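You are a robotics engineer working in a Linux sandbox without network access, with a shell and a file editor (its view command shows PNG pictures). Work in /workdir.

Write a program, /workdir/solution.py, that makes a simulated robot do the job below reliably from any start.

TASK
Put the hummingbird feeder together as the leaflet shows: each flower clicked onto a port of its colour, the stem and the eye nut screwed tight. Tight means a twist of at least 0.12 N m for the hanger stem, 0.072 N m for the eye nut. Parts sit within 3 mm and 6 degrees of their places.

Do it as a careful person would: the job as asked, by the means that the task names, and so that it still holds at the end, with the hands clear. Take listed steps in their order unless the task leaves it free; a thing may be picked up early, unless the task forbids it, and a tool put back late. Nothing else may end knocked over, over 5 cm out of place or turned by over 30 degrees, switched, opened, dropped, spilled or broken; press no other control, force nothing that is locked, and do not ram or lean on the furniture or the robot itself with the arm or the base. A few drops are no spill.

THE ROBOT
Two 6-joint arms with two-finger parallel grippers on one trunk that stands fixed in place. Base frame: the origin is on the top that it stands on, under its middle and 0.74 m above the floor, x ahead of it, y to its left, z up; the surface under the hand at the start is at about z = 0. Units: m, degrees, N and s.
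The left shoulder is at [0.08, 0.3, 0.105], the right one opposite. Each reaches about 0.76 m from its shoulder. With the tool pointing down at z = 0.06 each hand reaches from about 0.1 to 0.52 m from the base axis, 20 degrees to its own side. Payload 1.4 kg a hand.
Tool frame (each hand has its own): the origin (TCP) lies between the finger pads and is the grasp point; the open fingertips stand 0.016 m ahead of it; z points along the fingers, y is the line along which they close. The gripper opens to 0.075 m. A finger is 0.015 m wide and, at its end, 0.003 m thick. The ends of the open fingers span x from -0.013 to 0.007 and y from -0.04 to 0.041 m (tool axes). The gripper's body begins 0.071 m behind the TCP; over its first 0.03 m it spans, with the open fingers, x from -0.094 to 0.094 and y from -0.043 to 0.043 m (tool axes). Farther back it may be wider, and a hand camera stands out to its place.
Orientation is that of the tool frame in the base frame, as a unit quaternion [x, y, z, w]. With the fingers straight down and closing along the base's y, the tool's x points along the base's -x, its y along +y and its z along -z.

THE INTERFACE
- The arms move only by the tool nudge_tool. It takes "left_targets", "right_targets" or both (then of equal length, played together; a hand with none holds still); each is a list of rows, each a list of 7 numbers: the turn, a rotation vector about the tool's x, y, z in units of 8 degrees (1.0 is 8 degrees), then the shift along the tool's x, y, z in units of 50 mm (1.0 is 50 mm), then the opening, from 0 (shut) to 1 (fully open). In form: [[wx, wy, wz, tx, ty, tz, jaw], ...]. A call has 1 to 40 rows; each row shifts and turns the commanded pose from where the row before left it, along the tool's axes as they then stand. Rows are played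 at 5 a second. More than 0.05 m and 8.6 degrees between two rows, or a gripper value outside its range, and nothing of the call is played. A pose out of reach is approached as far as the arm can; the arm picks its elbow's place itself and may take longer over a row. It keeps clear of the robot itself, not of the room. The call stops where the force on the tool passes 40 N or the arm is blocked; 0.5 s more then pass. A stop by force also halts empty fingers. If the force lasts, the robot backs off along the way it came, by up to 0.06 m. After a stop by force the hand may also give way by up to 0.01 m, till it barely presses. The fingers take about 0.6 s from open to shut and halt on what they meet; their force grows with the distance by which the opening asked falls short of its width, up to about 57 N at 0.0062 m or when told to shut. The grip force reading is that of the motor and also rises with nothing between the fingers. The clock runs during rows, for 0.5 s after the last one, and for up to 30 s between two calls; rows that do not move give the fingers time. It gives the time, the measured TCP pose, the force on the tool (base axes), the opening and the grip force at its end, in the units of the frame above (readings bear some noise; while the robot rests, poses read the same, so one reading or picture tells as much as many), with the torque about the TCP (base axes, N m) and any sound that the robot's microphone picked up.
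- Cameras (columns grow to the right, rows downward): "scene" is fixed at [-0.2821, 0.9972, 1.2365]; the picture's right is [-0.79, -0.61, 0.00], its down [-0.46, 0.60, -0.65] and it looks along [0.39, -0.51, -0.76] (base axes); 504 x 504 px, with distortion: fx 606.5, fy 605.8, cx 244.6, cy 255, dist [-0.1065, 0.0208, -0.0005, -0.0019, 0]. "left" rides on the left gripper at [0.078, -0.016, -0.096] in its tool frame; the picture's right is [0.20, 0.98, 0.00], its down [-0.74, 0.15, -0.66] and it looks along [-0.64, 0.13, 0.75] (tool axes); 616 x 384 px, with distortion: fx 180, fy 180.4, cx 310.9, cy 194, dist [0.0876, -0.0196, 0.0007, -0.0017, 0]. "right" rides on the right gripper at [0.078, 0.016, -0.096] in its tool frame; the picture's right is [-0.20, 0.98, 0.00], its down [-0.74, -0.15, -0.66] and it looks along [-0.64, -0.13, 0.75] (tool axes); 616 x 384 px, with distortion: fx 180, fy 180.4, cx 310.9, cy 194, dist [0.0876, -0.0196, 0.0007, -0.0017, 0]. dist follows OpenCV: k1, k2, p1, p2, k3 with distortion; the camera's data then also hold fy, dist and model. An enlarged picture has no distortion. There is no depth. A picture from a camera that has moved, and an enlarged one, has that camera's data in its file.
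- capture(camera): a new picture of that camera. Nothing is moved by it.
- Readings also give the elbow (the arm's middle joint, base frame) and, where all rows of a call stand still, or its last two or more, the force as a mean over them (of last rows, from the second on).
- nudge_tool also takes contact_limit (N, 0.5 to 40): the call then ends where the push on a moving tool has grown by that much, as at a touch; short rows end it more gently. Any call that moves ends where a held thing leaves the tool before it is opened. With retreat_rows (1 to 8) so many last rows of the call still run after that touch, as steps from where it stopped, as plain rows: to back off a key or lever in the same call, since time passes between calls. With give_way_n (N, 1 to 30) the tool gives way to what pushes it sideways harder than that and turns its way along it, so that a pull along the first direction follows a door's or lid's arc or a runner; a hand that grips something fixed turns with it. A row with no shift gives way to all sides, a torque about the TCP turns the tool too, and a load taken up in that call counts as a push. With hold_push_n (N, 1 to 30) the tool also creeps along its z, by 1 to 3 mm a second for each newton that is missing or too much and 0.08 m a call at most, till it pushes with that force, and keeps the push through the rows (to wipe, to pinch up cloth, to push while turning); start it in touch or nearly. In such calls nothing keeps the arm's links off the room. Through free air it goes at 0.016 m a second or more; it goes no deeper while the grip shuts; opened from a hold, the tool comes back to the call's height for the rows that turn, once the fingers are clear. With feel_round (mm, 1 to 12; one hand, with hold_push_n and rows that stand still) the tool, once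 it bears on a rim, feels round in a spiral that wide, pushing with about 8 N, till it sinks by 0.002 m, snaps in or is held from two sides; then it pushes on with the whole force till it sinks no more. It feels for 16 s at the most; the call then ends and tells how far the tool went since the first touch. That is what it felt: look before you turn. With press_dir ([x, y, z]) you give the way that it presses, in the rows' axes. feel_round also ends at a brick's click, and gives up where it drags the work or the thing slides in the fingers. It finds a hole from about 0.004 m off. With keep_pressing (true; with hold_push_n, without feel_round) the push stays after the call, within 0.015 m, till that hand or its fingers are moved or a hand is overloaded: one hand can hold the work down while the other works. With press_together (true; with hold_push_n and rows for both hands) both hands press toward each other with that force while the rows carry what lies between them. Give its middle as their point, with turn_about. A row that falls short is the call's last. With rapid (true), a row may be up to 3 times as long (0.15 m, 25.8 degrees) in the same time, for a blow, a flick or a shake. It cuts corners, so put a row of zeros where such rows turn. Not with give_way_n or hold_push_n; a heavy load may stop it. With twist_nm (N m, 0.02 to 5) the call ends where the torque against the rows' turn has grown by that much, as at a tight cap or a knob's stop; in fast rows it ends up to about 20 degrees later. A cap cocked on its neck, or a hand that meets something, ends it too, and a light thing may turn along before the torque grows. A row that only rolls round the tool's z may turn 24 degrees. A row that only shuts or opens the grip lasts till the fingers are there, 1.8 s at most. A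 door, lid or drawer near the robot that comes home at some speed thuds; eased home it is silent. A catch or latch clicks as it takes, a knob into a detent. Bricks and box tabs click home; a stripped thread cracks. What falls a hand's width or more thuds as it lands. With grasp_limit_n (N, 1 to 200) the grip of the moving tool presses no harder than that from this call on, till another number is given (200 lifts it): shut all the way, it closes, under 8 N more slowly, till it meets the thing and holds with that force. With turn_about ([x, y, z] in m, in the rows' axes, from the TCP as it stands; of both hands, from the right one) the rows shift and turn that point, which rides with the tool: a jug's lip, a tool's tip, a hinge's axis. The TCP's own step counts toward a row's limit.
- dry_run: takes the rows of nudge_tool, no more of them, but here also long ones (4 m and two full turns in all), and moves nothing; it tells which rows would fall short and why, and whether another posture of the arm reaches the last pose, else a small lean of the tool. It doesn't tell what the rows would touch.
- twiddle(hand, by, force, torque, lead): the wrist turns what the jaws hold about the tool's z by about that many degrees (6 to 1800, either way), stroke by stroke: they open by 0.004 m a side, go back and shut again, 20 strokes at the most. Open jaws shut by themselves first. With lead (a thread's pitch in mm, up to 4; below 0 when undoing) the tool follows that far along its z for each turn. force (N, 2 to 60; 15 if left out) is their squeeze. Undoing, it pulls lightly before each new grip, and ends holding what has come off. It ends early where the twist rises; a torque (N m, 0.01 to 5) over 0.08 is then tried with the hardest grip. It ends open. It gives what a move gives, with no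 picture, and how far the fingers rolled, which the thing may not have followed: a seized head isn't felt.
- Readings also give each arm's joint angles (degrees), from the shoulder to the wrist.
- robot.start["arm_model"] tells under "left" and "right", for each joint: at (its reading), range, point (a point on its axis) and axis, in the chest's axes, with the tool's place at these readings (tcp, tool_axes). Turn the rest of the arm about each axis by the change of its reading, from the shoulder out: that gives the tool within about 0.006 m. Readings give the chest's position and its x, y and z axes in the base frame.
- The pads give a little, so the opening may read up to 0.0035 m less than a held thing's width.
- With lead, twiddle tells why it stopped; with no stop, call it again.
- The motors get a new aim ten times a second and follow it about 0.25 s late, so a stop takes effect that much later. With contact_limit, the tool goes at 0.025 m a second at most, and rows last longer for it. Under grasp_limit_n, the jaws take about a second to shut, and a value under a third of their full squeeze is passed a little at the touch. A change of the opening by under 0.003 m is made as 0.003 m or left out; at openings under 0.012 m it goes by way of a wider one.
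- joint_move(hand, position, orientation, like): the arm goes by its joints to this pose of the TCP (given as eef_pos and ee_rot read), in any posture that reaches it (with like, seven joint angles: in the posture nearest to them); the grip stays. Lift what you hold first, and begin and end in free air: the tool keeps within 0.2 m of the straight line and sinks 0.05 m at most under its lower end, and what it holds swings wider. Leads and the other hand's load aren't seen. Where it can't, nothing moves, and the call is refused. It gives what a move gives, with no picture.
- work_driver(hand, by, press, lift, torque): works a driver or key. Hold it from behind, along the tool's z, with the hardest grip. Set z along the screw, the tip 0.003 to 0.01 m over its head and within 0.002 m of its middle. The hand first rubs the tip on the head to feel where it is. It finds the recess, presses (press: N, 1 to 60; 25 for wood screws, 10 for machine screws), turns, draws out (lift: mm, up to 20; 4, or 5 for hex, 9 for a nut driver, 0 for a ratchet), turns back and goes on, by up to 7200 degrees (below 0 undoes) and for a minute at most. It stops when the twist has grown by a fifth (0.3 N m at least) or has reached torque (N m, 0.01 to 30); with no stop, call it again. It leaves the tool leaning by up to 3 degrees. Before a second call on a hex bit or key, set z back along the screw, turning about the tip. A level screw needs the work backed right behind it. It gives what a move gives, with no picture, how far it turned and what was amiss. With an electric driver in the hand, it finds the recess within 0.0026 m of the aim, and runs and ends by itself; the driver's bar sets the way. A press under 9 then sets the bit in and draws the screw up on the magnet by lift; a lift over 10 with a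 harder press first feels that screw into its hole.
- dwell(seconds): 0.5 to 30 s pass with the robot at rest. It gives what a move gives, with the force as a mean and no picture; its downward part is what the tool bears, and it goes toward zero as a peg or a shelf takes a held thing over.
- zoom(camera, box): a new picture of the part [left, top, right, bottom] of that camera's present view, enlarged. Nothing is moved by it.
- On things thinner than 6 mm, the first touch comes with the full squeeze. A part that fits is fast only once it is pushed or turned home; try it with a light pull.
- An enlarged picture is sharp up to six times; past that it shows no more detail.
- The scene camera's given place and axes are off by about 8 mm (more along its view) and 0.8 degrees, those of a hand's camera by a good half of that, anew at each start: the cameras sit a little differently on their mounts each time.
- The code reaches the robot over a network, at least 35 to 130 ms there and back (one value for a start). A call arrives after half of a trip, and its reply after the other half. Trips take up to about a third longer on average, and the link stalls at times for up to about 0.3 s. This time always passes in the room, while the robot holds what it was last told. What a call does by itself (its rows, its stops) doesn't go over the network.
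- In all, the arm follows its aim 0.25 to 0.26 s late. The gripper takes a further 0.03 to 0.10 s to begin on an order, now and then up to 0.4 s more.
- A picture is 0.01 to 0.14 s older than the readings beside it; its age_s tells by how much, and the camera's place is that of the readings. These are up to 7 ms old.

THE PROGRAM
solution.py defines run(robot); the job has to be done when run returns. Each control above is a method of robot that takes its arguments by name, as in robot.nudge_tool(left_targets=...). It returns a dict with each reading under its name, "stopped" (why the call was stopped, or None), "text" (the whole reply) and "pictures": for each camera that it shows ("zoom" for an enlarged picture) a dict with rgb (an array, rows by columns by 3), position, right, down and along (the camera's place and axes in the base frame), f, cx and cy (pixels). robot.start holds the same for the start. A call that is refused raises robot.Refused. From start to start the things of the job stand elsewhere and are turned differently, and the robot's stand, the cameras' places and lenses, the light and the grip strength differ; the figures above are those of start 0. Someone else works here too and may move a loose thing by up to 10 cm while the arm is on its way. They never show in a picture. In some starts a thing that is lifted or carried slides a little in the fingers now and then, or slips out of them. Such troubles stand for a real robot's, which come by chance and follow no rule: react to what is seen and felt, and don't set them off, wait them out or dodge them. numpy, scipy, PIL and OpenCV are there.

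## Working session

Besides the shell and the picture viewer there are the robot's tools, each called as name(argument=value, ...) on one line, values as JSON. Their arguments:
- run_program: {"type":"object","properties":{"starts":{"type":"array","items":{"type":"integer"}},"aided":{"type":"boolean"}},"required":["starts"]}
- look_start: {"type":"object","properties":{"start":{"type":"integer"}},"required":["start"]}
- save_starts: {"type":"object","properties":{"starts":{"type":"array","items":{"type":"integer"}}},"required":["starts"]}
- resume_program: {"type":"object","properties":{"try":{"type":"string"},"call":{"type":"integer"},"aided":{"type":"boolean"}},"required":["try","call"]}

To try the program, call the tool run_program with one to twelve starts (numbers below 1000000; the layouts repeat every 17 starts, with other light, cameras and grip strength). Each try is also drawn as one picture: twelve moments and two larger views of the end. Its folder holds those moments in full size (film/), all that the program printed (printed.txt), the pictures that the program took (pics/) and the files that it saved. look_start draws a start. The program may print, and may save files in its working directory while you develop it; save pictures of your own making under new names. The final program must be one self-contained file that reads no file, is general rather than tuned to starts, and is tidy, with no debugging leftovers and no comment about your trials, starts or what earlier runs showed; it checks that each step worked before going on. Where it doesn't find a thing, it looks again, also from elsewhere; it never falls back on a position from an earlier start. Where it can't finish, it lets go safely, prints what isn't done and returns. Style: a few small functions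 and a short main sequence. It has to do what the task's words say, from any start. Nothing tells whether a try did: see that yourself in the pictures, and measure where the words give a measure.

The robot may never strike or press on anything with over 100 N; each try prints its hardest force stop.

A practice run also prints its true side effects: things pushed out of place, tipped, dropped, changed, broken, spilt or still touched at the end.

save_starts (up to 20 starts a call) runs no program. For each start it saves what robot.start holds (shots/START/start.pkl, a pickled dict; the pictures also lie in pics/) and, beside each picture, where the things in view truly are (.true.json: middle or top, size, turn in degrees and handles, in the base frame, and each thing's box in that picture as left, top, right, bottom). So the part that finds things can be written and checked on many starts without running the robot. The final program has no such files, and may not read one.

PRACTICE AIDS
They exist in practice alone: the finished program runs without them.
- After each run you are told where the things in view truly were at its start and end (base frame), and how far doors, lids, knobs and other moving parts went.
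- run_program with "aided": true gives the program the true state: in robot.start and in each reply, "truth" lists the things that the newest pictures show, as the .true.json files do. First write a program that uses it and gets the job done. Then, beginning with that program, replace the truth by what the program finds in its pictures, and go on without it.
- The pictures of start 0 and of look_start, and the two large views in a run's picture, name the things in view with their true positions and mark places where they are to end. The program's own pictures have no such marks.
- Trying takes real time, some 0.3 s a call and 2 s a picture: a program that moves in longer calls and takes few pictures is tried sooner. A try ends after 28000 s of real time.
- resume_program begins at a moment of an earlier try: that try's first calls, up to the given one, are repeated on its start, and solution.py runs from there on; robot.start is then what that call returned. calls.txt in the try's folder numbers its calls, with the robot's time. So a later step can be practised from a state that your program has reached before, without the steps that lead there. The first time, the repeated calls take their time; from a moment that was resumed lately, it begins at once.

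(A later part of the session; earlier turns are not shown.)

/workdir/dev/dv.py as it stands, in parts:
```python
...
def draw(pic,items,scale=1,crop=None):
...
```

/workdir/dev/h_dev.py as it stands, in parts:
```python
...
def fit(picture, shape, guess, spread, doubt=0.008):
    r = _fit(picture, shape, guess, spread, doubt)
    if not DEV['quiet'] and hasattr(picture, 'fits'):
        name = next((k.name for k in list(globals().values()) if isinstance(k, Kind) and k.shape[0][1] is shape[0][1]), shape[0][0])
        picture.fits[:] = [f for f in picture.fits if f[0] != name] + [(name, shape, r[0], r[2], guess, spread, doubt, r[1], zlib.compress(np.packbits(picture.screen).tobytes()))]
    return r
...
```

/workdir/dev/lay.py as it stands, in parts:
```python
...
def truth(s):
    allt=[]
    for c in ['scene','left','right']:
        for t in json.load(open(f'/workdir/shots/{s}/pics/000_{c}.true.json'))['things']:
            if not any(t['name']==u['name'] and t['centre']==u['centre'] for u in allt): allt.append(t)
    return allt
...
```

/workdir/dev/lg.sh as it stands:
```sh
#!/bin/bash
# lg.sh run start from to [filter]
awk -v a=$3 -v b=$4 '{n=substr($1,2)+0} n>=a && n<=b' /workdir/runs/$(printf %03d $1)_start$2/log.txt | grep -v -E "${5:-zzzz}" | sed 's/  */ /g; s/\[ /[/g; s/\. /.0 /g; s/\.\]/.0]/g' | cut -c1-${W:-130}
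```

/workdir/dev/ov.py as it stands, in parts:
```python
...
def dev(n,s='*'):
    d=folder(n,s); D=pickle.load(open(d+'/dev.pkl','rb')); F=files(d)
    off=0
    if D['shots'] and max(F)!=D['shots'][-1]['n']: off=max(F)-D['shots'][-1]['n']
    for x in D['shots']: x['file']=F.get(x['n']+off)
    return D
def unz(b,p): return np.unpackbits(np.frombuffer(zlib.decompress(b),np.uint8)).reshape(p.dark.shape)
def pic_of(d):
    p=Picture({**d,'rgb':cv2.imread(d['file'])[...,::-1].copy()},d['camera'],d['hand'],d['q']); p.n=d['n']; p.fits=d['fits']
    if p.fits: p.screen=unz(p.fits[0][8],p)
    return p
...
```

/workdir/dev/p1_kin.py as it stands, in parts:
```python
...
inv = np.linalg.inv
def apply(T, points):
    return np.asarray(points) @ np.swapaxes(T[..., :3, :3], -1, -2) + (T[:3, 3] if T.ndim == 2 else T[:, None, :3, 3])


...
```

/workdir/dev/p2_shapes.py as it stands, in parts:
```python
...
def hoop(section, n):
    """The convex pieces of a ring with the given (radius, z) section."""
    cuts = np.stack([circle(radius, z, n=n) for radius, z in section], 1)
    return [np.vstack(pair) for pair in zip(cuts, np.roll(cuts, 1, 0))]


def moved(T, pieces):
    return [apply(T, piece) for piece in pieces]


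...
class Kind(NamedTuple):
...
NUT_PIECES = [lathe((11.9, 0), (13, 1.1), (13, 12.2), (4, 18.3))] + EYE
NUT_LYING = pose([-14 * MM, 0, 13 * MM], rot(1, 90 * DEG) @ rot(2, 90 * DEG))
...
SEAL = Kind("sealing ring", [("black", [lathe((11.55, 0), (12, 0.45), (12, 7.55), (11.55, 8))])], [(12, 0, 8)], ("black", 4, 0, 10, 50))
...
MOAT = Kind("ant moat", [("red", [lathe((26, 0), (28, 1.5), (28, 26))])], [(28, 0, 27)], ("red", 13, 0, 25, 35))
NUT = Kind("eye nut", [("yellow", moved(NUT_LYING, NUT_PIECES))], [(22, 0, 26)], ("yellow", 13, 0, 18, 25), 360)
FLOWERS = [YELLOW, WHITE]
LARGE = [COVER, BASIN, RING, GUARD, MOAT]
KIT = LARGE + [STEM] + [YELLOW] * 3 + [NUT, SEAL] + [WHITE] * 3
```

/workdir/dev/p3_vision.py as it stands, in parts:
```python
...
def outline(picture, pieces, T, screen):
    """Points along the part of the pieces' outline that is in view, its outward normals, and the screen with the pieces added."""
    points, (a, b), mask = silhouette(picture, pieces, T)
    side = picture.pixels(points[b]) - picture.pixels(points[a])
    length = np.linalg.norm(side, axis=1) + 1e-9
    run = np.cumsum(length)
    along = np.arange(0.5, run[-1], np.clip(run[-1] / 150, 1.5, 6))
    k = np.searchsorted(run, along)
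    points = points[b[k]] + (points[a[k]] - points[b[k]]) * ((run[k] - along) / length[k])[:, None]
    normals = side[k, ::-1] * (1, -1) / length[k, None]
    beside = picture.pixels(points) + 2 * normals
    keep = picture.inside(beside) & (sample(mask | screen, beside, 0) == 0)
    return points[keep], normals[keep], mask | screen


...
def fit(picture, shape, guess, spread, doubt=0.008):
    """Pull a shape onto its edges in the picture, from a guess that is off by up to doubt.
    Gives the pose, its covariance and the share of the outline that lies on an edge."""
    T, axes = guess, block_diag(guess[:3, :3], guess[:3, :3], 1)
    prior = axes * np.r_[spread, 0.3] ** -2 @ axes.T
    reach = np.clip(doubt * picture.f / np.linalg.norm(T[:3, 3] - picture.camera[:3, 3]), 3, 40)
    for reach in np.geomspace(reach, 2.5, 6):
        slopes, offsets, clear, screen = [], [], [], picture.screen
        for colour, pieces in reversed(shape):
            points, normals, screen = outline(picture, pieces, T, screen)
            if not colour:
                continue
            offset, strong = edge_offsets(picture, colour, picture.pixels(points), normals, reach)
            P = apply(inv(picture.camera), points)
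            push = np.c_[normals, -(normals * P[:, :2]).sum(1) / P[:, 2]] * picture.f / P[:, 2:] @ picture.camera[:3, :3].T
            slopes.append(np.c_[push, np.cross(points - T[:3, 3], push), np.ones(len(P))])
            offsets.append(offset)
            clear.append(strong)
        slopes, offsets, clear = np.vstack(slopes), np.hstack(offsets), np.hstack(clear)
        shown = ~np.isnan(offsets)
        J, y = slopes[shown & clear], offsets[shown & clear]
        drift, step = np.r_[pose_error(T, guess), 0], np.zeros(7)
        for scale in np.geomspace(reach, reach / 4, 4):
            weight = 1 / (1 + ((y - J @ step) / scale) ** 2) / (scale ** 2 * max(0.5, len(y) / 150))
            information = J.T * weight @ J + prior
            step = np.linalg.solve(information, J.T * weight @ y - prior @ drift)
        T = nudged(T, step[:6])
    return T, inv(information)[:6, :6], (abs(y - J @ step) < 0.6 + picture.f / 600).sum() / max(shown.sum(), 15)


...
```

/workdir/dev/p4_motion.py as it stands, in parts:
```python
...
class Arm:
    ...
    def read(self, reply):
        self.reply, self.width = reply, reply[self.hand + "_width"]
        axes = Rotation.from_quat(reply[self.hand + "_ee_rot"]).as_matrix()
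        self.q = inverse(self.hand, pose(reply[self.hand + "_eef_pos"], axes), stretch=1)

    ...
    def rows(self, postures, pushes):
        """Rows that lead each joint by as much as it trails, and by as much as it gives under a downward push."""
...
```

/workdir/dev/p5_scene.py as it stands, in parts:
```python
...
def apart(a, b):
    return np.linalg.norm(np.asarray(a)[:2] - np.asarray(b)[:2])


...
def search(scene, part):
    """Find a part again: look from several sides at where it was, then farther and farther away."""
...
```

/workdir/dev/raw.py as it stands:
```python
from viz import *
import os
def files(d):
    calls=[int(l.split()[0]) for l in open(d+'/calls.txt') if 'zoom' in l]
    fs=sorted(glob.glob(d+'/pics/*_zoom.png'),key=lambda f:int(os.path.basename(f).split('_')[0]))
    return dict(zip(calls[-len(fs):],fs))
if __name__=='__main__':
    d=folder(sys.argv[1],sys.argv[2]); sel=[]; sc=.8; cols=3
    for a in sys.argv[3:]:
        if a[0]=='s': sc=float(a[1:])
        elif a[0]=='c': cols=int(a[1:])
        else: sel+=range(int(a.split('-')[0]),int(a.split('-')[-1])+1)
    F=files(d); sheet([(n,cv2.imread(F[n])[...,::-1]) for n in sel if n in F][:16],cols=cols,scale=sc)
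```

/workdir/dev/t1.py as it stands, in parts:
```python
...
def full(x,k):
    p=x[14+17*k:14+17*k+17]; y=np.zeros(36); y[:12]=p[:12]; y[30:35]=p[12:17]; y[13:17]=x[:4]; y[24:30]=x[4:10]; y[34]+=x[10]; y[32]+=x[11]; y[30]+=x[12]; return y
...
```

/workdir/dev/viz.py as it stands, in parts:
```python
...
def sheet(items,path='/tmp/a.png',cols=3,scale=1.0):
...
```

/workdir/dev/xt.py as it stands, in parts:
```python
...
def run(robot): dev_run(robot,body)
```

View /tmp/a.png

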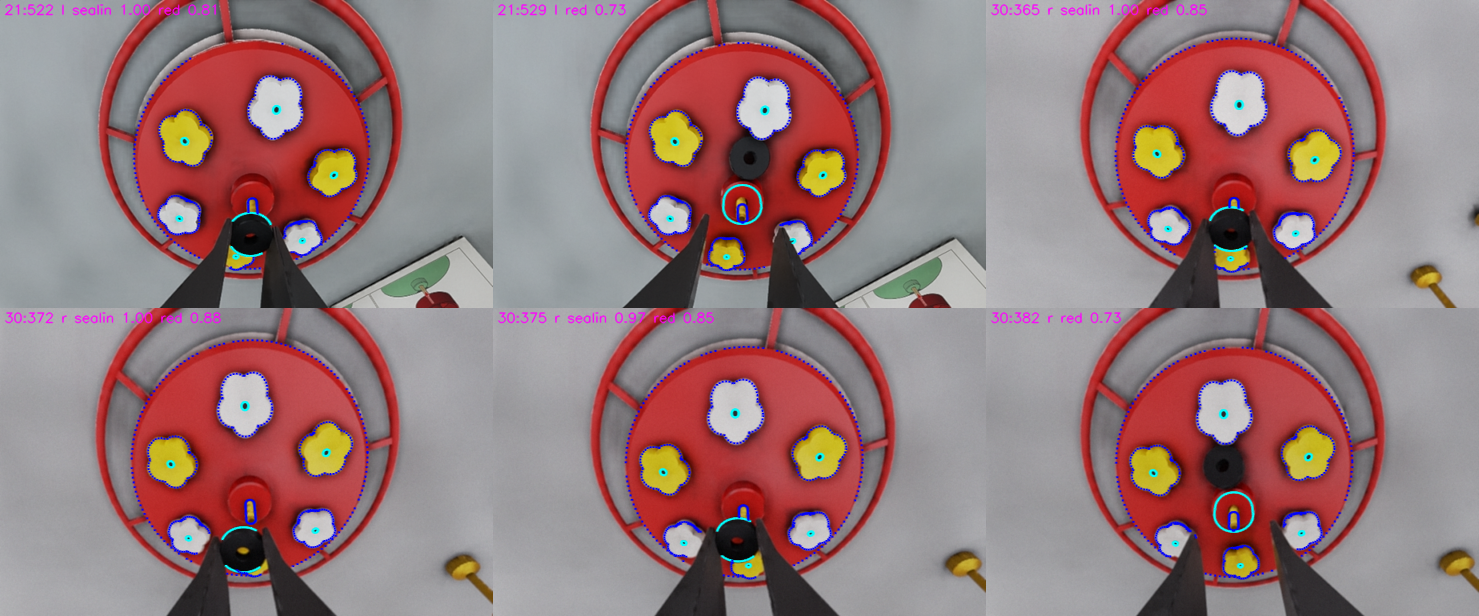

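```bash
cd /workdir/dev; grep -h -B1 "picked" ../runs/023_start*/log.txt | grep -v '^--' | awk '/held/{w=$6} /picked/{k=$4" "$5; if(w!=""){a[k]=a[k]" "w}; w=""} END{for(k in a) print k":"a[k]}' | cut -c1-220; cat t42.py; echo ----; cat t18.py; echo ---; cat lay.py | head -40; cat x10.py | head -60
```

```text
ant moat: 53.9 54.5 55.2 54.2
rain guard: 22.6 22.1 22.8 22.3 22.3
hanger stem: 20.8 20.9 20.8 20.8
sealing ring: 21.7 22.6 22.0 21.6 21.7
cover right: 27.3 26.7 26.5 27.0 26.6 26.7 26.4 26.7
eye nut: 25.1 24.8 25.2 24.8 25.1 24.5 24.5
yellow flower: 26.4 26.4 26.4 26.4 26.4 26.4 26.4 26.4 26.0 26.4 26.0 26.4 26.4 26.3 26.3 26.0 26.3 26.3 26.3 26.1 26.2 26.3 26.3 26.2 26.2 26.2 26.1 26.4 26.4 26.4 26.4 26.4 26.4 26.4 25.8 26.4 26.4 26.4 26.4 26.4 26.0 
cover left: 26.9 27.0 26.8 26.7
perch ring: 3.7 4.1 5.0 4.0 3.9 4.0 4.2 4.8 4.0 4.2 4.0 3.7 4.0
white flower: 26.4 26.4 26.0 26.4 26.4 26.4 26.0 26.3 26.3 26.3 26.0 26.0 26.3 25.9 26.1 26.3 26.4 26.4 26.0 26.0 26.4 26.4 26.0
from dv import *
from scipy.optimize import minimize
Q,B,W=pickle.load(open('guard.pkl','rb'))
sh,el,kn,wr,T=skeleton('right',Q); base=arm_base('right')*1e3
S=np.array([hand_spheres('right',w) for w in (.04,.075)])[np.int32(W>.05)]
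P=np.einsum('nij,nkj->nki',T[:,:3,:3],S[:,:,:3])+T[:,None,:3,3]; R=S[:,:,3]*1e3
links=np.stack([el+(kn-el)*s for s in np.linspace(0,1,5)]+[wr],1); P=np.hstack([P,links])*1e3; R=np.c_[R,np.full((len(Q),6),45)]
def box(P,c,h): return np.linalg.norm(np.maximum(abs(P-c)-h,0),axis=-1)
d0=(gap_to_rod(P,sh[:,None]*1e3,el[:,None]*1e3,0)-R)[:,:-6]
def gap(x):
    g=[d0.min(1)-x[0],(gap_to_rod(P,base,base+UP*x[2],x[1])-R).min(1),(box(P,base,np.array([x[3],x[4],x[5]]))-R).min(1)-x[6],
       (gap_to_rod(P,np.array([x[7],0,100]),np.array([x[8],0,560]),x[9])-R).min(1),(gap_to_rod(P,np.zeros(3),UP*x[11],x[10])-R).min(1)]
    return np.min(g,0),np.array(g)
def loss(x,s): return np.logaddexp(0,np.where(B,1,-1)*gap(x)[0]/s).mean()
x=np.array([62,60,70,40,105,15,25,10,-170,60,70,50.])
for s in (8,3):
    r=minimize(loss,x,(s,),method='L-BFGS-B',options=dict(eps=1e-3,maxiter=100)); x=r.x
    g,G=gap(x); print(round(r.fun,3),'err',((g<0)!=B).sum(),len(B),np.round(x),'worst bad %.0f good %.0f'%(g[B].max(),g[~B].min()),(G[:,B]<0).sum(1))
for k in range(5):
    m=G.argmin(0)==k; print(k,'bad',np.round(np.percentile(g[m&B],(50,90,100))) if (m&B).any() else '','good',np.round(np.percentile(g[m&~B],(0,2,10))))
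for i in np.argsort(-g*B)[:10]: print(np.round(Q[i]/DEG),W[i],np.round(G[:,i]),np.round(T[i,:3,3]*1e3))
----
# offline planning test on true layouts
from dv import *
NAME={'nectar basin':BASIN,'perch ring':RING,'feeder cover':COVER,'sealing ring':SEAL,'rain guard':GUARD,'ant moat':MOAT,'yellow feeding flower':YELLOW,'white feeding flower':WHITE,'hanger stem':STEM,'eye nut':NUT}
class Fake:
    def __init__(s,n): s.start=pickle.load(open(f'/workdir/shots/{n}/start.pkl','rb'))
def scene_of(s):
    sc=Scene(Fake(s))
    for a in sc.arms: a.errors=np.zeros(18); a.q=parked(a)
    for t in truth(s):
        if t['name'] in NAME:
            k=NAME[t['name']]; sc.parts.append(Part(k,pose([*t['centre'][:2],0],rot(2,(t['yaw']+(NUTYAW if k is NUT else 0))*DEG))))
        if t['name']=='leaflet': sc.leaflet=pose([*t['centre'][:2],0],rot(2,(t['yaw']+90)*DEG))@pose([-.0965,0,0])
    sc.feeder=sc.of(BASIN)[0]; return sc
NUTYAW=-90
if __name__=='__main__':
  for s in map(int,sys.argv[1:]):
    sc=scene_of(s); f=sc.feeder; out=[]; t0=time.time()
    for st in STEPS[:-1]:
        if st[0] is centre_feeder:
            spot=free_spot(sc,f,np.array([.24,.02]))
            if apart(f.place,spot[:3,3])>.04:
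                c,a,g=plan_pick(sc,f,f.pose,turned(spot),.03); out.append('move%s%.0f'%(np.round(spot[:2,3],2),c)); f.pose=spot
        elif st[0] is screw:
            a,g=widest_stroke(sc,pose(apply(f.pose,UP*MOUNTS[st[1].name].seat*MM)),SCREW_HOLDS[st[1].name]); out.append('<%s%d>'%(a.hand[0],len(g)))
        elif sc.of(st[1]):
            kind=st[1]; way=MOUNTS[kind.name]; part=min(sc.of(kind),key=lambda p:apart(p.place,f.place))
            ports=[k for k,(c,_) in enumerate(PORTS) if c+' flower'==kind.name and k not in sc.filled]
            seats=[pose(np.r_[at,way.seat]*MM) for at in [PORTS[k][1] for k in ports] or [(0,0)]]
            c,a,g=plan_pick(sc,part,part.pose,part_poses(sc,kind,seats),way.hover)
            if a is None:
                import dv
                def fake(scene,part,seats,rise):
                    c,a,g=plan_pick(scene,part,part.pose,seats,rise); out.append('(relay %s %.0f)'%(a and a.hand,c)); return a,g
                def fput(scene,ag,spots): part.pose=best_seat(scene,ag[0],part,inv(ag[1]),spots,.03)[1]
                dv.pick,dv.put_down=fake,fput; fetch(sc,part,part_poses(sc,kind,seats),way.hover)
            out.append('%s:%s'%(kind.name.split()[-1][:2] if 'flower' not in kind.name else kind.name[0],'XX' if a is None else '%s%.0f/%.0f'%(a.hand[0],c,slant(-g[:3,2])/DEG)))
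            f.kind=grown(f.kind,kind,seats[0]@inv(way.mouth)); sc.filled+=ports[:1]; sc.parts.remove(part)
    print(s,'%.0fs'%(time.time()-t0),*out,flush=True)
---
import json,numpy as np,cv2
def truth(s):
    allt=[]
    for c in ['scene','left','right']:
        for t in json.load(open(f'/workdir/shots/{s}/pics/000_{c}.true.json'))['things']:
            if not any(t['name']==u['name'] and t['centre']==u['centre'] for u in allt): allt.append(t)
    return allt
if __name__=='__main__':
    RAD={'nectar basin':.083,'perch ring':.104,'feeder cover':.079,'sealing ring':.012,'rain guard':.06,'ant moat':.028,'yellow feeding flower':.014,'white feeding flower':.014,'hanger stem':.013,'eye nut':.02}
    COL={'nectar basin':(255,255,255),'perch ring':(0,0,255),'feeder cover':(0,0,200),'sealing ring':(0,0,0),'rain guard':(0,160,0),'ant moat':(80,0,255),'yellow feeding flower':(0,255,255),'white feeding flower':(255,255,255),'hanger stem':(0,150,220),'eye nut':(255,100,0)}
    S=270; ims=[]
    for s in range(17):
        im=np.full((int(.9*S),int(1.75*S),3),130,np.uint8); u=lambda x,y:(int((.88-y)*S),int((.78-x)*S))
        for y in(.3,-.3): cv2.circle(im,u(.06,y),int(.045*S),(50,50,50),-1); cv2.circle(im,u(.06,y),int(.48*S),(100,100,100),1)
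        cv2.circle(im,u(0,0),int(.05*S),(50,50,50),-1)
        T=truth(s)
        for t in T:
            x,y,_=t['centre']
            if t['name'] in RAD: cv2.circle(im,u(x,y),int(RAD[t['name']]*S),COL[t['name']],2 if t['name']=='perch ring' else -1)
            elif t['name']=='leaflet':
                a=np.radians(t['yaw']); R=np.array([[np.cos(a),-np.sin(a)],[np.sin(a),np.cos(a)]]); P=np.array([[.21,.0965],[.21,-.0965],[-.21,-.0965],[-.21,.0965]])@R.T+[x,y]
                cv2.polylines(im,[np.array([u(*p) for p in P])],True,(255,200,200),1)
        cv2.putText(im,f'{s} n={len(T)}',(4,14),0,.5,(0,0,0),1); ims.append(cv2.copyMakeBorder(im,1,1,1,1,0))
    ims.append(ims[0]*0)
    cv2.imwrite('/tmp/a.png',np.vstack([np.hstack(ims[i:i+3]) for i in range(0,18,3)]))
def body(scene):
    arm=scene.right; rng=np.random.default_rng(1); out=[]; rb=arm.robot._r; t0=_time.time()
    while len(out)<1500 and _time.time()-t0<420:
        az=rng.uniform(-125,125)*DEG; r=rng.uniform(.08,.24) if rng.random()<.75 else rng.uniform(.2,.36); p=arm_base('right')+[r*np.cos(az),r*np.sin(az),rng.uniform(.015,.08)]
        if r>.24: az=rng.uniform(60,125)*DEG; p[:2]=arm_base('right')[:2]+[r*np.cos(az),r*np.sin(az)]
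        T=pose(p,tool_axes(az+rng.uniform(-110,110)*DEG,rng.uniform(-24,40)*DEG)); q=inverse('right',T)
        if joint_margin(q)<3: continue
        gap=clearance(scene,arm,q,.04,other_posture=parked(scene.left))[0]
        if not -.012<gap<.03: continue
        mid=np.array([q[0],0,10*DEG,-12*DEG,0,q[5]]); Q=[*np.linspace(arm.q,mid,6)[1:],*np.linspace(mid,q,6)[1:]]; rows=[]; A=forward('right',arm.q); w=rng.choice([.04,.075])
        for x in Q:
            B=forward('right',x); st=inv(A)@B; A=B; rows.append(np.r_[turn_vector(st[:3,:3])/(8*DEG),st[:3,3]/.05,w/.075].tolist())
        try: r=rb.dry_run(right_targets=rows); out.append((q,w,gap,r['text']))
        except rb.Refused as e: out.append((q,w,gap,'REF '+str(e)))
        if len(out)<4: print(out[-1],r.keys())
    pickle.dump(out,open('dry.pkl','wb')); print(len(out))
def run(robot):
    def b(scene): scene.leaflet=pose([.9,0,0]); body(scene)
    dev_run(robot,b)
```

```bash
cd /workdir/dev; cat dv.py; timeout 500 python3 t42.py 2>&1 | tail -22; nproc; free -g | head -2
```

```text
import pickle,sys,glob,json,re,time
for _f in sorted(glob.glob('/workdir/dev/p[1-8]*.py')): exec(open(_f).read())
from viz import *
from scipy.optimize import least_squares
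np.set_printoptions(precision=2,suppress=True,linewidth=200)
def campose(p): return pose(p['position'],Rotation.from_matrix(np.array([p['right'],p['down'],p['along']]).T).as_matrix())
def draw(pic,items,scale=1,crop=None):
    im=cv2.resize(pic.rgb.astype(np.uint8),None,fx=scale,fy=scale,interpolation=cv2.INTER_CUBIC); U=[]
    for shape,T,*scr in items:
        screen=np.unpackbits(scr[0]).reshape(pic.dark.shape) if scr else pic.screen
        for c,pieces in shape[::-1]:
            P,N,screen=outline(pic,pieces,T,screen)
            if not c: continue
            u=(pic.pixels(P)+.5)*scale-.5; U.append(u)
            for v in u: cv2.circle(im,(int(v[0]*16),int(v[1]*16)),8,(0,0,255) if c!='black' else (0,255,255),-1,cv2.LINE_AA,4)
    if crop:
        c=np.vstack(U).mean(0).astype(int); im=cv2.getRectSubPix(im,crop,(float(c[0]),float(c[1])))
    return im
def truth(s):
    allt=[]
    for c in ['scene','left','right']:
        for t in json.load(open(f'/workdir/shots/{s%17}/pics/000_{c}.true.json'))['things']:
            if not any(t['name']==u['name'] and t['centre']==u['centre'] for u in allt): allt.append(t)
    return allt
def geomfit(views,make,p0,free,spread=(.003,.003,.003,.004,.004,.05),iters=5,doubt=.004):
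    """views: list of (picture,T guess). Fits shape parameters jointly with poses."""
    p=dict(p0); Ts=[fit(pic,make(p),T,(.01,.01,.01)+tuple(spread[3:]),doubt)[0] for pic,T in views]
    for it in range(iters):
        obs=[]; sh=make(p)
        for (pic,G),T in zip(views,Ts):
            o=[]
            for gi,(c,pieces) in enumerate(sh):
                P,N,_=outline(pic,pieces,T,pic.screen)
                if not len(P): continue
                off,ok=edge_offsets(pic,c,pic.pixels(P),N,5 if it<2 else 3); ok&=~np.isnan(off)
                # express samples as combination of two corners
                pts,(a,b),_=silhouette(pic,pieces,T); d=pts[b]-pts[a]; t=np.clip(((P[:,None]-pts[a])*d).sum(-1)/((d*d).sum(-1)+1e-18),0,1)
                k=np.argmin(np.linalg.norm(pts[a]+t[...,None]*d-P[:,None],axis=-1),1); t=t[np.arange(len(k)),k]
                o.append((gi,a[k][ok],b[k][ok],t[ok,None],N[ok],(pic.pixels(P)+N*off[:,None])[ok]))
            obs.append(o)
        def res(x):
            q=dict(p); q.update({k:p[k]+x[6*len(Ts)+i] for i,k in enumerate(free)}); V=[np.vstack(g[1]) for g in make(q)]; R=[]
            for n,((pic,G),T,o) in enumerate(zip(views,Ts,obs)):
                T=nudged(T,x[6*n:6*n+6]*[1e-3,1e-3,1e-3,1e-2,1e-2,1e-2])
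                for gi,a,b,t,N,Q in o: R.append(((pic.pixels(apply(T,V[gi][a]*(1-t)+V[gi][b]*t))-Q)*N).sum(1))
                R.append(pose_error(T,G)/spread*.5)
            R.append(x[6*len(Ts):]/5); return np.concatenate(R)
        r=least_squares(res,np.zeros(6*len(Ts)+len(free)),loss='cauchy',f_scale=1 if it<2 else .5,max_nfev=8,diff_step=None)
        Ts=[nudged(T,r.x[6*n:6*n+6]*[1e-3,1e-3,1e-3,1e-2,1e-2,1e-2]) for n,T in enumerate(Ts)]
        p.update({k:p[k]+r.x[6*len(Ts)+i] for i,k in enumerate(free)})
    print('n',len(r.fun),'med',np.median(abs(r.fun)).round(3),{k:round(float(p[k]),2) for k in free},'dz',np.array([(T-G)[2,3] for T,(_,G) in zip(Ts,views)])*1e3)
    return p,Ts
0.23 err 157 1712 [  -1.   74.   61.   16.   81.   37.   29.   -9. -192.   35.   50.   35.] worst bad 22 good -21 [  0 201 179 223   7]
0.235 err 161 1712 [  -1.   73.   68.   24.   93.   42.   18.    8. -195.   24.   53.   34.] worst bad 18 good -19 [  0 209 175 219   8]
0 bad  good [51. 51. 52.]
1 bad [-11.   4.  18.] good [-19.  -7.   2.]
2 bad [-10.   3.  16.] good [-10.  -4.   2.]
3 bad [-20.   1.  18.] good [-13.  -7.   2.]
4 bad [-3.  6. 11.] good [-7. -6.  4.]
[ 11. -36.  51. -18.  28.  85.] 0.04 [ 60.  18.  48. 214. 214.] [ 176. -237.   72.]
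[ 83.  16.  16. -35.   5.  57.] 0.04 [217. 185. 161.  18.  27.] [124.  16.  37.]
[ 81. -21.  48. -27.   0. -61.] 0.04 [91. 43. 16. 71. 63.] [  46. -144.   54.]
[-21. -33.  52. -20.  -9. -79.] 0.04 [ 58.  13.  51. 188. 266.] [ 184. -330.   60.]
[  9.   1.  47. -27.  -9.  21.] 0.075 [ 41.  13.  43. 273. 248.] [ 175. -324.   21.]
[ 82.   5.  31. -33.  -1.  29.] 0.04 [114.  80.  81.  13.  20.] [114. -77.  37.]
[ 99.   0.  10. -12.   0.  52.] 0.075 [165. 153. 133.  12.  69.] [ 56. -45. 144.]
[ 90.   5.   5. -11.   0.  41.] 0.04 [151. 175. 161.  12.  72.] [ 87. -32. 144.]
[ 79.   6.  27. -34.  -0. -44.] 0.04 [187. 149. 117.  21.  11.] [ 81. -41.  44.]
[ 80. -28.  49. -26.   8.  59.] 0.04 [82. 36. 11. 81. 90.] [ 101. -158.   62.]
2
               total        used        free      shared  buff/cache   available
Mem:               3           0           3           0           0           3
```

```bash
cd /workdir/dev; grep -h "~ " ../runs/023_start*/log.txt | grep -v snap | sed 's/^\[[0-9]* [0-9]*s\] *//; s/[0-9]\+/N/g' | sort | uniq -c | sort -rn | cut -c1-420; ./lg.sh 23 21 170 178; ./lg.sh 23 21 684 696; cat ../runs/023_start21/printed.txt | head -20; ls ../runs/023_start21 | head -30
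```

```text
     29 ~ nudge_tool None right hand out of reach, approached as far as the arm can: row N (row N: the arm would meet the robot's body; short by N.N m and N.N degrees)
      6 ~ nudge_tool None right hand out of reach, approached as far as the arm can: row N (row N: joint N at its end (N is at the shoulder); short by N.N m and N.N degrees)
      5 ~ nudge_tool stopped in row N (right hand): the arm was blocked (arm near the robot's body); the commanded pose is now the measured one stopped in row N (right hand): the arm was blocked (arm near the robot's body); the commanded pose is now the measured one
      2 ~ nudge_tool stopped in row N (left hand): the held thing left the tool; the commanded pose is now the measured one stopped in row N (left hand): the held thing left the tool; the commanded pose is now the measured one
      1 ~ nudge_tool stopped in row N (right hand): the arm was blocked; the commanded pose is now the measured one stopped in row N (right hand): the arm was blocked; the commanded pose is now the measured one
      1 ~ nudge_tool stopped in row N (right hand): the arm was blocked (hand on something outside); the commanded pose is now the measured one stopped in row N (right hand): the arm was blocked (hand on something outside); the commanded pose is now the measured one
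      1 ~ nudge_tool stopped in row N (left hand): the held thing left the tool; the commanded pose is now the measured one heard: thud | stopped in row N (left hand): the held thing left the tool; the commanded pose is now the measured one
      1 ~ nudge_tool stopped in row N (left hand): the force on the tool passed its limit at N N (the readings are from after the stop); the commanded pose is now the measured one stopped in row N (left hand): the force on the tool passed its limit at N N (the readings are from after the stop); the commanded pose is now the measured one
      1 ~ nudge_tool None left hand out of reach, approached as far as the arm can: row N (row N: joint N at its end (N is at the shoulder); short by N.N m and N.N degrees)
[170 224s] ~ nudge_tool None heard: snap
[170 224s] press 16 [-2.3 0.4 -2.0 ] tilt [-1.7 -2.1] F [0.3, 1.1, 11.9]
[171 226s] click True [-0.8 0.8 0.2] tilt [-2.0 -2.3] F [-1.5, -2.6, -1.4]
[174 229s] look basin True [253.4 30.1 0.6] tilt [-0.0 -0.7]
[174 229s] CK 6 mount yellow flower real 515 cpu 25
[175 234s] ~ nudge_tool stopped in row 23 (right hand): the arm was blocked (arm near the robot's body); the commanded pose is now
[175 234s] travel right [-105.0 -20.0 46.0 -25.0 -0.0 -38.0] lean 1
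[176 234s] look white flower True [40.6 -445.6 3.6] tilt [0.0 0.0]
[178 236s] look white flower True [40.2 -445.7 2.8] tilt [0.0 0.0]
[684 892s] look eye nut True [55.7 102.7 -1.1] tilt [-0.4 0.6]
[686 894s] look eye nut True [55.9 103.4 -0.6] tilt [-1.1 0.7]
[693 902s] held 0.74 width 24.8 [13.6 -0.6 15.6] tilt [-15.2 55.2]
[693 902s] picked eye nut left [53.4 108.6] lean 32
[694 905s] ~ nudge_tool stopped in row 7 (left hand): the held thing left the tool; the commanded pose is now the measured one sto
[694 905s] FAILED: the eye nut slipped out of the fingers
[695 907s] travel left [-94.0 -26.0 22.0 -17.0 -0.0 -2.0] lean 16
oves.items()}, **options)
  File "solution.py", line 1396, in call
    if DEV['t'] > MAXT: raise RuntimeError('too long')
                        ^^^^^^^^^^^^^^^^^^^^^^^^^^^^^^
RuntimeError: too long

last CK 14 fails 5 real 2940 cpu 58 rss 166
calls.txt
ck_0.pkl
ck_1.pkl
ck_10.pkl
ck_11.pkl
ck_12.pkl
ck_13.pkl
ck_14.pkl
ck_2.pkl
ck_3.pkl
ck_4.pkl
ck_5.pkl
ck_6.pkl
ck_7.pkl
ck_8.pkl
ck_9.pkl
dev.pkl
film
film.png
log.txt
pics
printed.txt
solution.py
```

```bash
cd /workdir/dev; cat > t43.py <<'E'
from lay import truth
import glob,re,numpy as np,sys
N={'basin':'nectar basin','perch ring':'perch ring','cover':'feeder cover','sealing ring':'sealing ring','rain guard':'rain guard','ant moat':'ant moat','yellow flower':'yellow feeding flower','white flower':'white feeding flower','hanger stem':'hanger stem','lying nut':'eye nut','eye nut':'eye nut'}
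for d in sorted(sum([glob.glob(f'/workdir/runs/{int(r):03d}_start*') for r in sys.argv[1:]],[])):
    s=int(d.split('start')[1]); T=truth(s%17); out=[]; seen=set()
    for l in open(d+'/log.txt'):
        m=re.search(r'picked (.*) (left|right) \[(.*?)\]',l)
        if m:
            p=np.array(m[3].split(),float); c=[(np.linalg.norm(np.array(t['centre'][:2])*1e3-p),tuple(t['centre'])) for t in T if t['name']==N[m[1]]]
            if c: out.append('%s%.0f'%(m[1][:2],min(c)[0]))
    print(d[-11:],*out)
E
python3 t43.py 21 22 23; grep -h "^\[.*survey" ../runs/023_start*/log.txt | head -3
```

```text
[67 74s] survey [('cover', 278, -79), ('basin', 289, 193), ('perch ', 298, 489), ('rain g', 457, 108), ('ant mo', 442, -30), ('hanger', 297, 661), ('yellow', 325, -229), ('yellow', 457, -187), ('yellow', 577, -70), ('eye nu', 421, 732), ('sealin', 10, 470), ('white ', 68, 102), ('white ', 154, 147), ('white ', 42, -118)]
[67 74s] survey [('cover', 122, -477), ('basin', 262, -186), ('perch ', 250, 96), ('rain g', 458, -386), ('ant mo', 181, -679), ('hanger', 337, 265), ('yellow', 294, -480), ('yellow', 320, -567), ('yellow', 504, -615), ('eye nu', 425, 42), ('sealin', 312, 341), ('white ', 409, -660), ('white ', 341, -658), ('white ', 137, -341)]
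[34 27s] survey [('cover', 285, -187), ('basin', 280, 41), ('perch ', 310, 275), ('rain g', 559, -88), ('ant mo', 421, -297), ('hanger', 316, 420), ('yellow', 444, -423), ('yellow', 219, -310), ('yellow', 228, -374), ('eye nu', 235, 483), ('sealin', 150, 431), ('white ', 158, -266), ('white ', 548, -292), ('white ', 106, -60)]Traceback (most recent call last):
  File "/workdir/dev/t43.py", line 6, in <module>
    for l in open(d+'/log.txt'):
             ~~~~^^^^^^^^^^^^^^
FileNotFoundError: [Errno 2] No such file or directory: '/workdir/runs/021_start10/log.txt'
```

```bash
cd /workdir/dev; python3 t43.py 23
```

```text
023_start17 pe1 pe13 co4 ba0 ye8 ye4 ye42 ye44 ye47 ye52
023_start18 pe6 pe6 co3 ba3 ye4 ye6 ye8 ye8 ye8 ye176 ye176 ye176 wh3 wh2 wh6 wh211 se3
023_start19 pe6 co7 ba10 ye8 ye7 ye7 wh10 wh7 wh9 se6 ha8 ra11 an10 ey4
023_start20 pe13 co9 ba14 ye8 ye5 ye9 ye202 wh5 wh335 wh338 wh8 wh16
023_start21 pe9 co7 ba9 ye6 ye7 ye8 wh5 wh6 wh5 wh337 se8 ha9 ra5 an8 ey8
023_start22 pe6 co8 ba8 ye194 ye194 ye194 ye5 ye5 ye5 ye5 ye7
023_start23 pe3 pe3 co4 ba2 ye2 ye2 ye2
023_start24 pe9 co6 ba5 ye5 ye9 ye4 ye12 ye12 ye14
023_start25 pe6 pe6 co8 ba9 ye399 ye12
023_start28 pe14 co14 ba13 ye391 ye14 ye251 ye11 ye12 wh13 wh9 wh12 se14 ha14 ra12 an10 ey19 ey199
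023_start30 pe6 co8 ba8 ye7 ye9 ye9 ye9 wh5 wh5 wh201 wh7 wh8 se8 ha7 ra5 ra291 an9 ey3 ey88 ey97
023_start31 pe4 pe4 pe4 co3 ba3 ye166 ye5
```

```bash
cd /workdir/dev; mkdir -p bak6; cp p*.py xt.py h_dev.py dv.py bak6/
python3 - <<'E'
import re
def sub(f,a,b,n=1):
    s=open(f).read(); assert s.count(a)>=1,(f,a); assert n==0 or s.count(a)==n,(f,a,s.count(a)); open(f,'w').write(s.replace(a,b))
# shapes
sub('p2_shapes.py','''NUT = Kind("eye nut", [("yellow", moved(NUT_LYING, NUT_PIECES))], [(22, 0, 26)], ("yellow", 13, 0, 18, 25), 360)
''','''NUT = Kind("eye nut", [("yellow", NUT_PIECES)], [(13, 0, 41)], ("yellow", 14, 0, 12, 30), 180)
LYING_NUT = Kind("lying nut", [("yellow", moved(NUT_LYING, NUT_PIECES))], [(22, 0, 26)], ("yellow", 13, 0, 18, 25), 360)
''')
sub('p2_shapes.py','[NUT, SEAL]','[LYING_NUT, SEAL]')
# score by length
sub('p3_vision.py','''    """Points along the part of the pieces' outline that is in view, its outward normals, and the screen with the pieces added."""''',
'''    """Points along the part of the pieces' outline that is in view, its outward normals, the points' spacing in pixels,
    and the screen with the pieces added."""''')
sub('p3_vision.py','''    along = np.arange(0.5, run[-1], np.clip(run[-1] / 150, 1.5, 6))
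''','''    spacing = np.clip(run[-1] / 150, 1.5, 6)
    along = np.arange(0.5, run[-1], spacing)
''')
sub('p3_vision.py','return points[keep], normals[keep], mask | screen','return points[keep], normals[keep], spacing, mask | screen')
sub('p3_vision.py','''        slopes, offsets, clear, screen = [], [], [], picture.screen
''','''        samples, screen = [], picture.screen
''')
sub('p3_vision.py','points, normals, screen = outline(','points, normals, spacing, screen = outline(')
sub('p3_vision.py','''            slopes.append(np.c_[push, np.cross(points - T[:3, 3], push), np.ones(len(P))])
            offsets.append(offset)
            clear.append(strong)
        slopes, offsets, clear = np.vstack(slopes), np.hstack(offsets), np.hstack(clear)
        shown = ~np.isnan(offsets)
        J, y = slopes[shown & clear], offsets[shown & clear]
''','''            samples.append((np.c_[push, np.cross(points - T[:3, 3], push), np.ones(len(P))], offset, strong, np.full(len(P), spacing)))
        slopes, offsets, clear, lengths = map(np.concatenate, zip(*samples))
        shown = ~np.isnan(offsets)
        J, y = slopes[shown & clear], offsets[shown & clear]
''')
sub('p3_vision.py','''    return T, inv(information)[:6, :6], (abs(y - J @ step) < 0.6 + picture.f / 600).sum() / max(shown.sum(), 15)
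''','''    on_edge = lengths[shown & clear] @ (abs(y - J @ step) < 0.6 + picture.f / 600)
    return T, inv(information)[:6, :6], on_edge / max(lengths @ shown, 22)
''')
sub('dv.py','P,N,screen=outline(','P,N,_,screen=outline(')
sub('dv.py','P,N,_=outline(','P,N,_,_=outline(')
E
cat ov.py; cat viz.py | head -40
```

```text
from dv import *
from raw import files
import zlib
# usage: ov.py run start [call numbers | a-b] : overlays of fits
def dev(n,s='*'):
    d=folder(n,s); D=pickle.load(open(d+'/dev.pkl','rb')); F=files(d)
    off=0
    if D['shots'] and max(F)!=D['shots'][-1]['n']: off=max(F)-D['shots'][-1]['n']
    for x in D['shots']: x['file']=F.get(x['n']+off)
    return D
def unz(b,p): return np.unpackbits(np.frombuffer(zlib.decompress(b),np.uint8)).reshape(p.dark.shape)
def pic_of(d):
    p=Picture({**d,'rgb':cv2.imread(d['file'])[...,::-1].copy()},d['camera'],d['hand'],d['q']); p.n=d['n']; p.fits=d['fits']
    if p.fits: p.screen=unz(p.fits[0][8],p)
    return p
if __name__=='__main__':
    D=dev(sys.argv[1],sys.argv[2]); sel=set(); sc=.8; cols=3
    for a in sys.argv[3:]:
        if a[0]=='s': sc=float(a[1:])
        elif a[0]=='c': cols=int(a[1:])
        else: sel|=set(range(int(a.split('-')[0]),int(a.split('-')[-1])+1))
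    out=[]
    for d in D['shots']:
        if (d['n'] in sel or (not sel and d['fits'])) and len(out)<18:
            p=pic_of(d); out.append(('%d %s '%(d['n'],d['hand'][0])+' '.join('%s %.2f'%(f[0][:6],f[3]) for f in d['fits']),draw(p,[(f[1],f[2],np.packbits(unz(f[8],p))) for f in d['fits']],sc)))
    sheet(out,cols=cols)
import pickle,sys,numpy as np,cv2,glob
def folder(n,s=None): return glob.glob(f'/workdir/runs/{int(n):03d}_start{"*" if s is None else s}')[0]
def load(n,s=None): return pickle.load(open(folder(n,s)+'/log.pkl','rb'))
def sheet(items,path='/tmp/a.png',cols=3,scale=1.0):
    ims=[]
    for tag,im in items:
        im=np.ascontiguousarray(im[...,::-1].copy())
        if scale!=1: im=cv2.resize(im,None,fx=scale,fy=scale,interpolation=cv2.INTER_AREA if scale<1 else cv2.INTER_CUBIC)
        cv2.putText(im,str(tag),(4,14),0,0.45,(255,0,255),1,cv2.LINE_AA); ims.append(im)
    h=max(i.shape[0] for i in ims);w=max(i.shape[1] for i in ims)
    rows=(len(ims)+cols-1)//cols
    W=np.zeros((h*rows,w*cols,3),np.uint8)
    for j,im in enumerate(ims): W[h*(j//cols):h*(j//cols)+im.shape[0],w*(j%cols):w*(j%cols)+im.shape[1]]=im
    cv2.imwrite(path,W)
def scatter(x,y,bad,title,xl=None,yl=None,S=440):
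    im=np.full((S,S,3),255,np.uint8); xl=xl or (x.min(),x.max()); yl=yl or (y.min(),y.max())
    u=lambda a,b:(int(30+(a-xl[0])/(xl[1]-xl[0])*(S-40)),int(S-20-(b-yl[0])/(yl[1]-yl[0])*(S-40)))
    for t in np.linspace(0,1,6):
        a,b=xl[0]+t*(xl[1]-xl[0]),yl[0]+t*(yl[1]-yl[0]); cv2.line(im,u(a,yl[0]),u(a,yl[1]),(220,)*3); cv2.line(im,u(xl[0],b),u(xl[1],b),(220,)*3)
        cv2.putText(im,'%.0f'%a,(u(a,b)[0]-12,S-5),0,.35,(0,0,0)); cv2.putText(im,'%.0f'%b,(0,u(a,b)[1]),0,.35,(0,0,0))
    for a,b,c in zip(x,y,bad): cv2.circle(im,u(a,b),2,(255,0,0) if c else (0,160,0),-1)
    return title,im
```

```bash
cd /workdir/dev; cat > t44.py <<'E'
from ov import *
for r,s in [(22,10),(23,19),(23,21),(23,28),(23,30)]:
    D=dev(r,s); rows={}
    for d in D['shots']:
        fs=[f for f in d['fits'] if len(f[1])>20]
        if not fs: continue
        f=fs[0]; name,shape,T,score,guess,spread,doubt,cov,scr=f
        if not any(len(p)==4 and c=='yellow' for c,p in shape): continue
        p=pic_of(d); p.screen=unz(scr,p)
        rnd=[(c,ps) for c,ps in shape if apart(np.vstack(ps).mean(0),(0,0))<.01]
        occ=rnd[:1]+[('',hoop([(39,48),(39,59),(66,48),(66,59)],18))]+rnd[1:]
        res=[fit(p,sh,guess,spread,doubt) for sh in (shape,rnd,occ)]
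        top=np.array([0,0,.19 if len(shape)>24 else .08])
        rows.setdefault(len(shape),[]).append([d['n'],score]+[x[2] for x in res]+[1e3*apart(apply(x[0],top),apply(res[0][0],top)) for x in res[1:]])
    for k,v in rows.items():
        v=np.array(v); print(s,k,len(v),'n',int(v[0,0]),'min',v[:,1:5].min(0),'med',np.median(v[:,1:],0),'maxd',v[:,5:].max(0))
E
python3 t44.py
```

```text
10 24 5 n 768 min [0.73 0.75 0.77 0.77] med [0.79 0.77 0.79 0.79 0.21 0.21] maxd [0.52 0.52]
10 26 6 n 790 min [0.66 0.68 0.79 0.79] med [0.72 0.7  0.83 0.83 0.03 0.03] maxd [0.05 0.05]
10 28 12 n 821 min [0.54 0.49 0.51 0.51] med [0.75 0.74 0.74 0.74 0.   0.  ] maxd [0.32 0.32]
10 29 16 n 881 min [0.72 0.72 0.87 0.87] med [0.78 0.8  0.94 0.94 0.19 0.19] maxd [0.81 0.81]
19 24 16 n 457 min [0.71 0.74 0.65 0.65] med [0.76 0.75 0.75 0.75 0.48 0.51] maxd [1.1  1.24]
19 26 6 n 580 min [0.76 0.78 0.83 0.83] med [0.89 0.95 0.96 0.96 0.18 0.18] maxd [0.28 0.28]
19 28 49 n 612 min [0.02 0.03 0.04 0.04] med [0.1  0.1  0.08 0.09 5.6  5.41] maxd [30.09 30.09]
21 24 13 n 552 min [0.77 0.76 0.74 0.74] med [0.8  0.8  0.77 0.77 0.35 0.35] maxd [0.98 1.13]
21 26 4 n 657 min [0.95 0.95 0.94 0.94] med [0.98 0.98 0.97 0.97 0.18 0.18] maxd [0.25 0.25]
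21 28 1 n 681 min [0.86 0.91 0.9  0.9 ] med [0.86 0.91 0.9  0.9  0.12 0.12] maxd [0.12 0.12]
28 24 13 n 860 min [0.77 0.74 0.62 0.62] med [0.82 0.8  0.7  0.7  0.7  0.7 ] maxd [1.68 1.68]
28 26 4 n 966 min [0.85 0.89 0.9  0.9 ] med [0.91 0.94 0.95 0.95 0.17 0.17] maxd [0.33 0.33]
28 28 11 n 991 min [0.02 0.03 0.03 0.03] med [0.13 0.12 0.13 0.13 7.29 6.16] maxd [22.28 22.28]
30 24 15 n 437 min [0.08 0.08 0.1  0.1 ] med [0.74 0.71 0.74 0.74 0.57 0.57] maxd [1.32 1.32]
30 26 6 n 559 min [0.64 0.75 0.84 0.84] med [0.77 0.83 0.96 0.96 0.04 0.04] maxd [0.07 0.07]
30 28 26 n 589 min [0.01 0.01 0.01 0.01] med [0.16 0.15 0.16 0.16 0.63 0.63] maxd [29.74 29.74]
```

```bash
cd /workdir/dev; cat > t44.py <<'E'
from ov import *
out=[]
for r,s,ns in [(22,10,range(821,881)),(23,19,[626]),(23,28,[1021]),(23,30,[529,670])]:
    D=dev(r,s)
    for d in D['shots']:
        fs=[f for f in d['fits'] if len(f[1])>20]
        if not fs or d['n'] not in ns: continue
        f=fs[0]; name,shape,T,score,guess,spread,doubt,cov,scr=f
        p=pic_of(d); p.screen=unz(scr,p)
        rnd=[(c,ps) for c,ps in shape if apart(np.vstack(ps).mean(0),(0,0))<.01]
        res=[fit(p,sh,guess,spread,doubt) for sh in (shape,rnd)]
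        print(s,d['n'],'%.2f'%score,['%.2f'%x[2] for x in res])
        if score<.56: out.append(('%d:%d %.2f'%(s,d['n'],res[1][2]),draw(p,[(rnd,res[1][0])],1)))
sheet(out[:6],cols=2)
E
python3 t44.py
```

```text
10 821 0.54 ['0.49', '0.51']
10 835 0.87 ['0.86', '0.86']
10 837 0.76 ['0.77', '0.77']
10 840 0.63 ['0.63', '0.63']
10 846 0.74 ['0.74', '0.74']
10 849 0.71 ['0.73', '0.73']
10 855 0.77 ['0.75', '0.75']
10 858 0.56 ['0.59', '0.59']
10 864 0.83 ['0.81', '0.81']
10 867 0.77 ['0.73', '0.73']
10 871 0.79 ['0.78', '0.78']
10 874 0.71 ['0.73', '0.73']
19 626 0.48 ['0.47', '0.47']
28 1021 0.49 ['0.48', '0.48']
30 529 0.43 ['0.56', '0.84']
30 670 0.18 ['0.15', '0.15']
```

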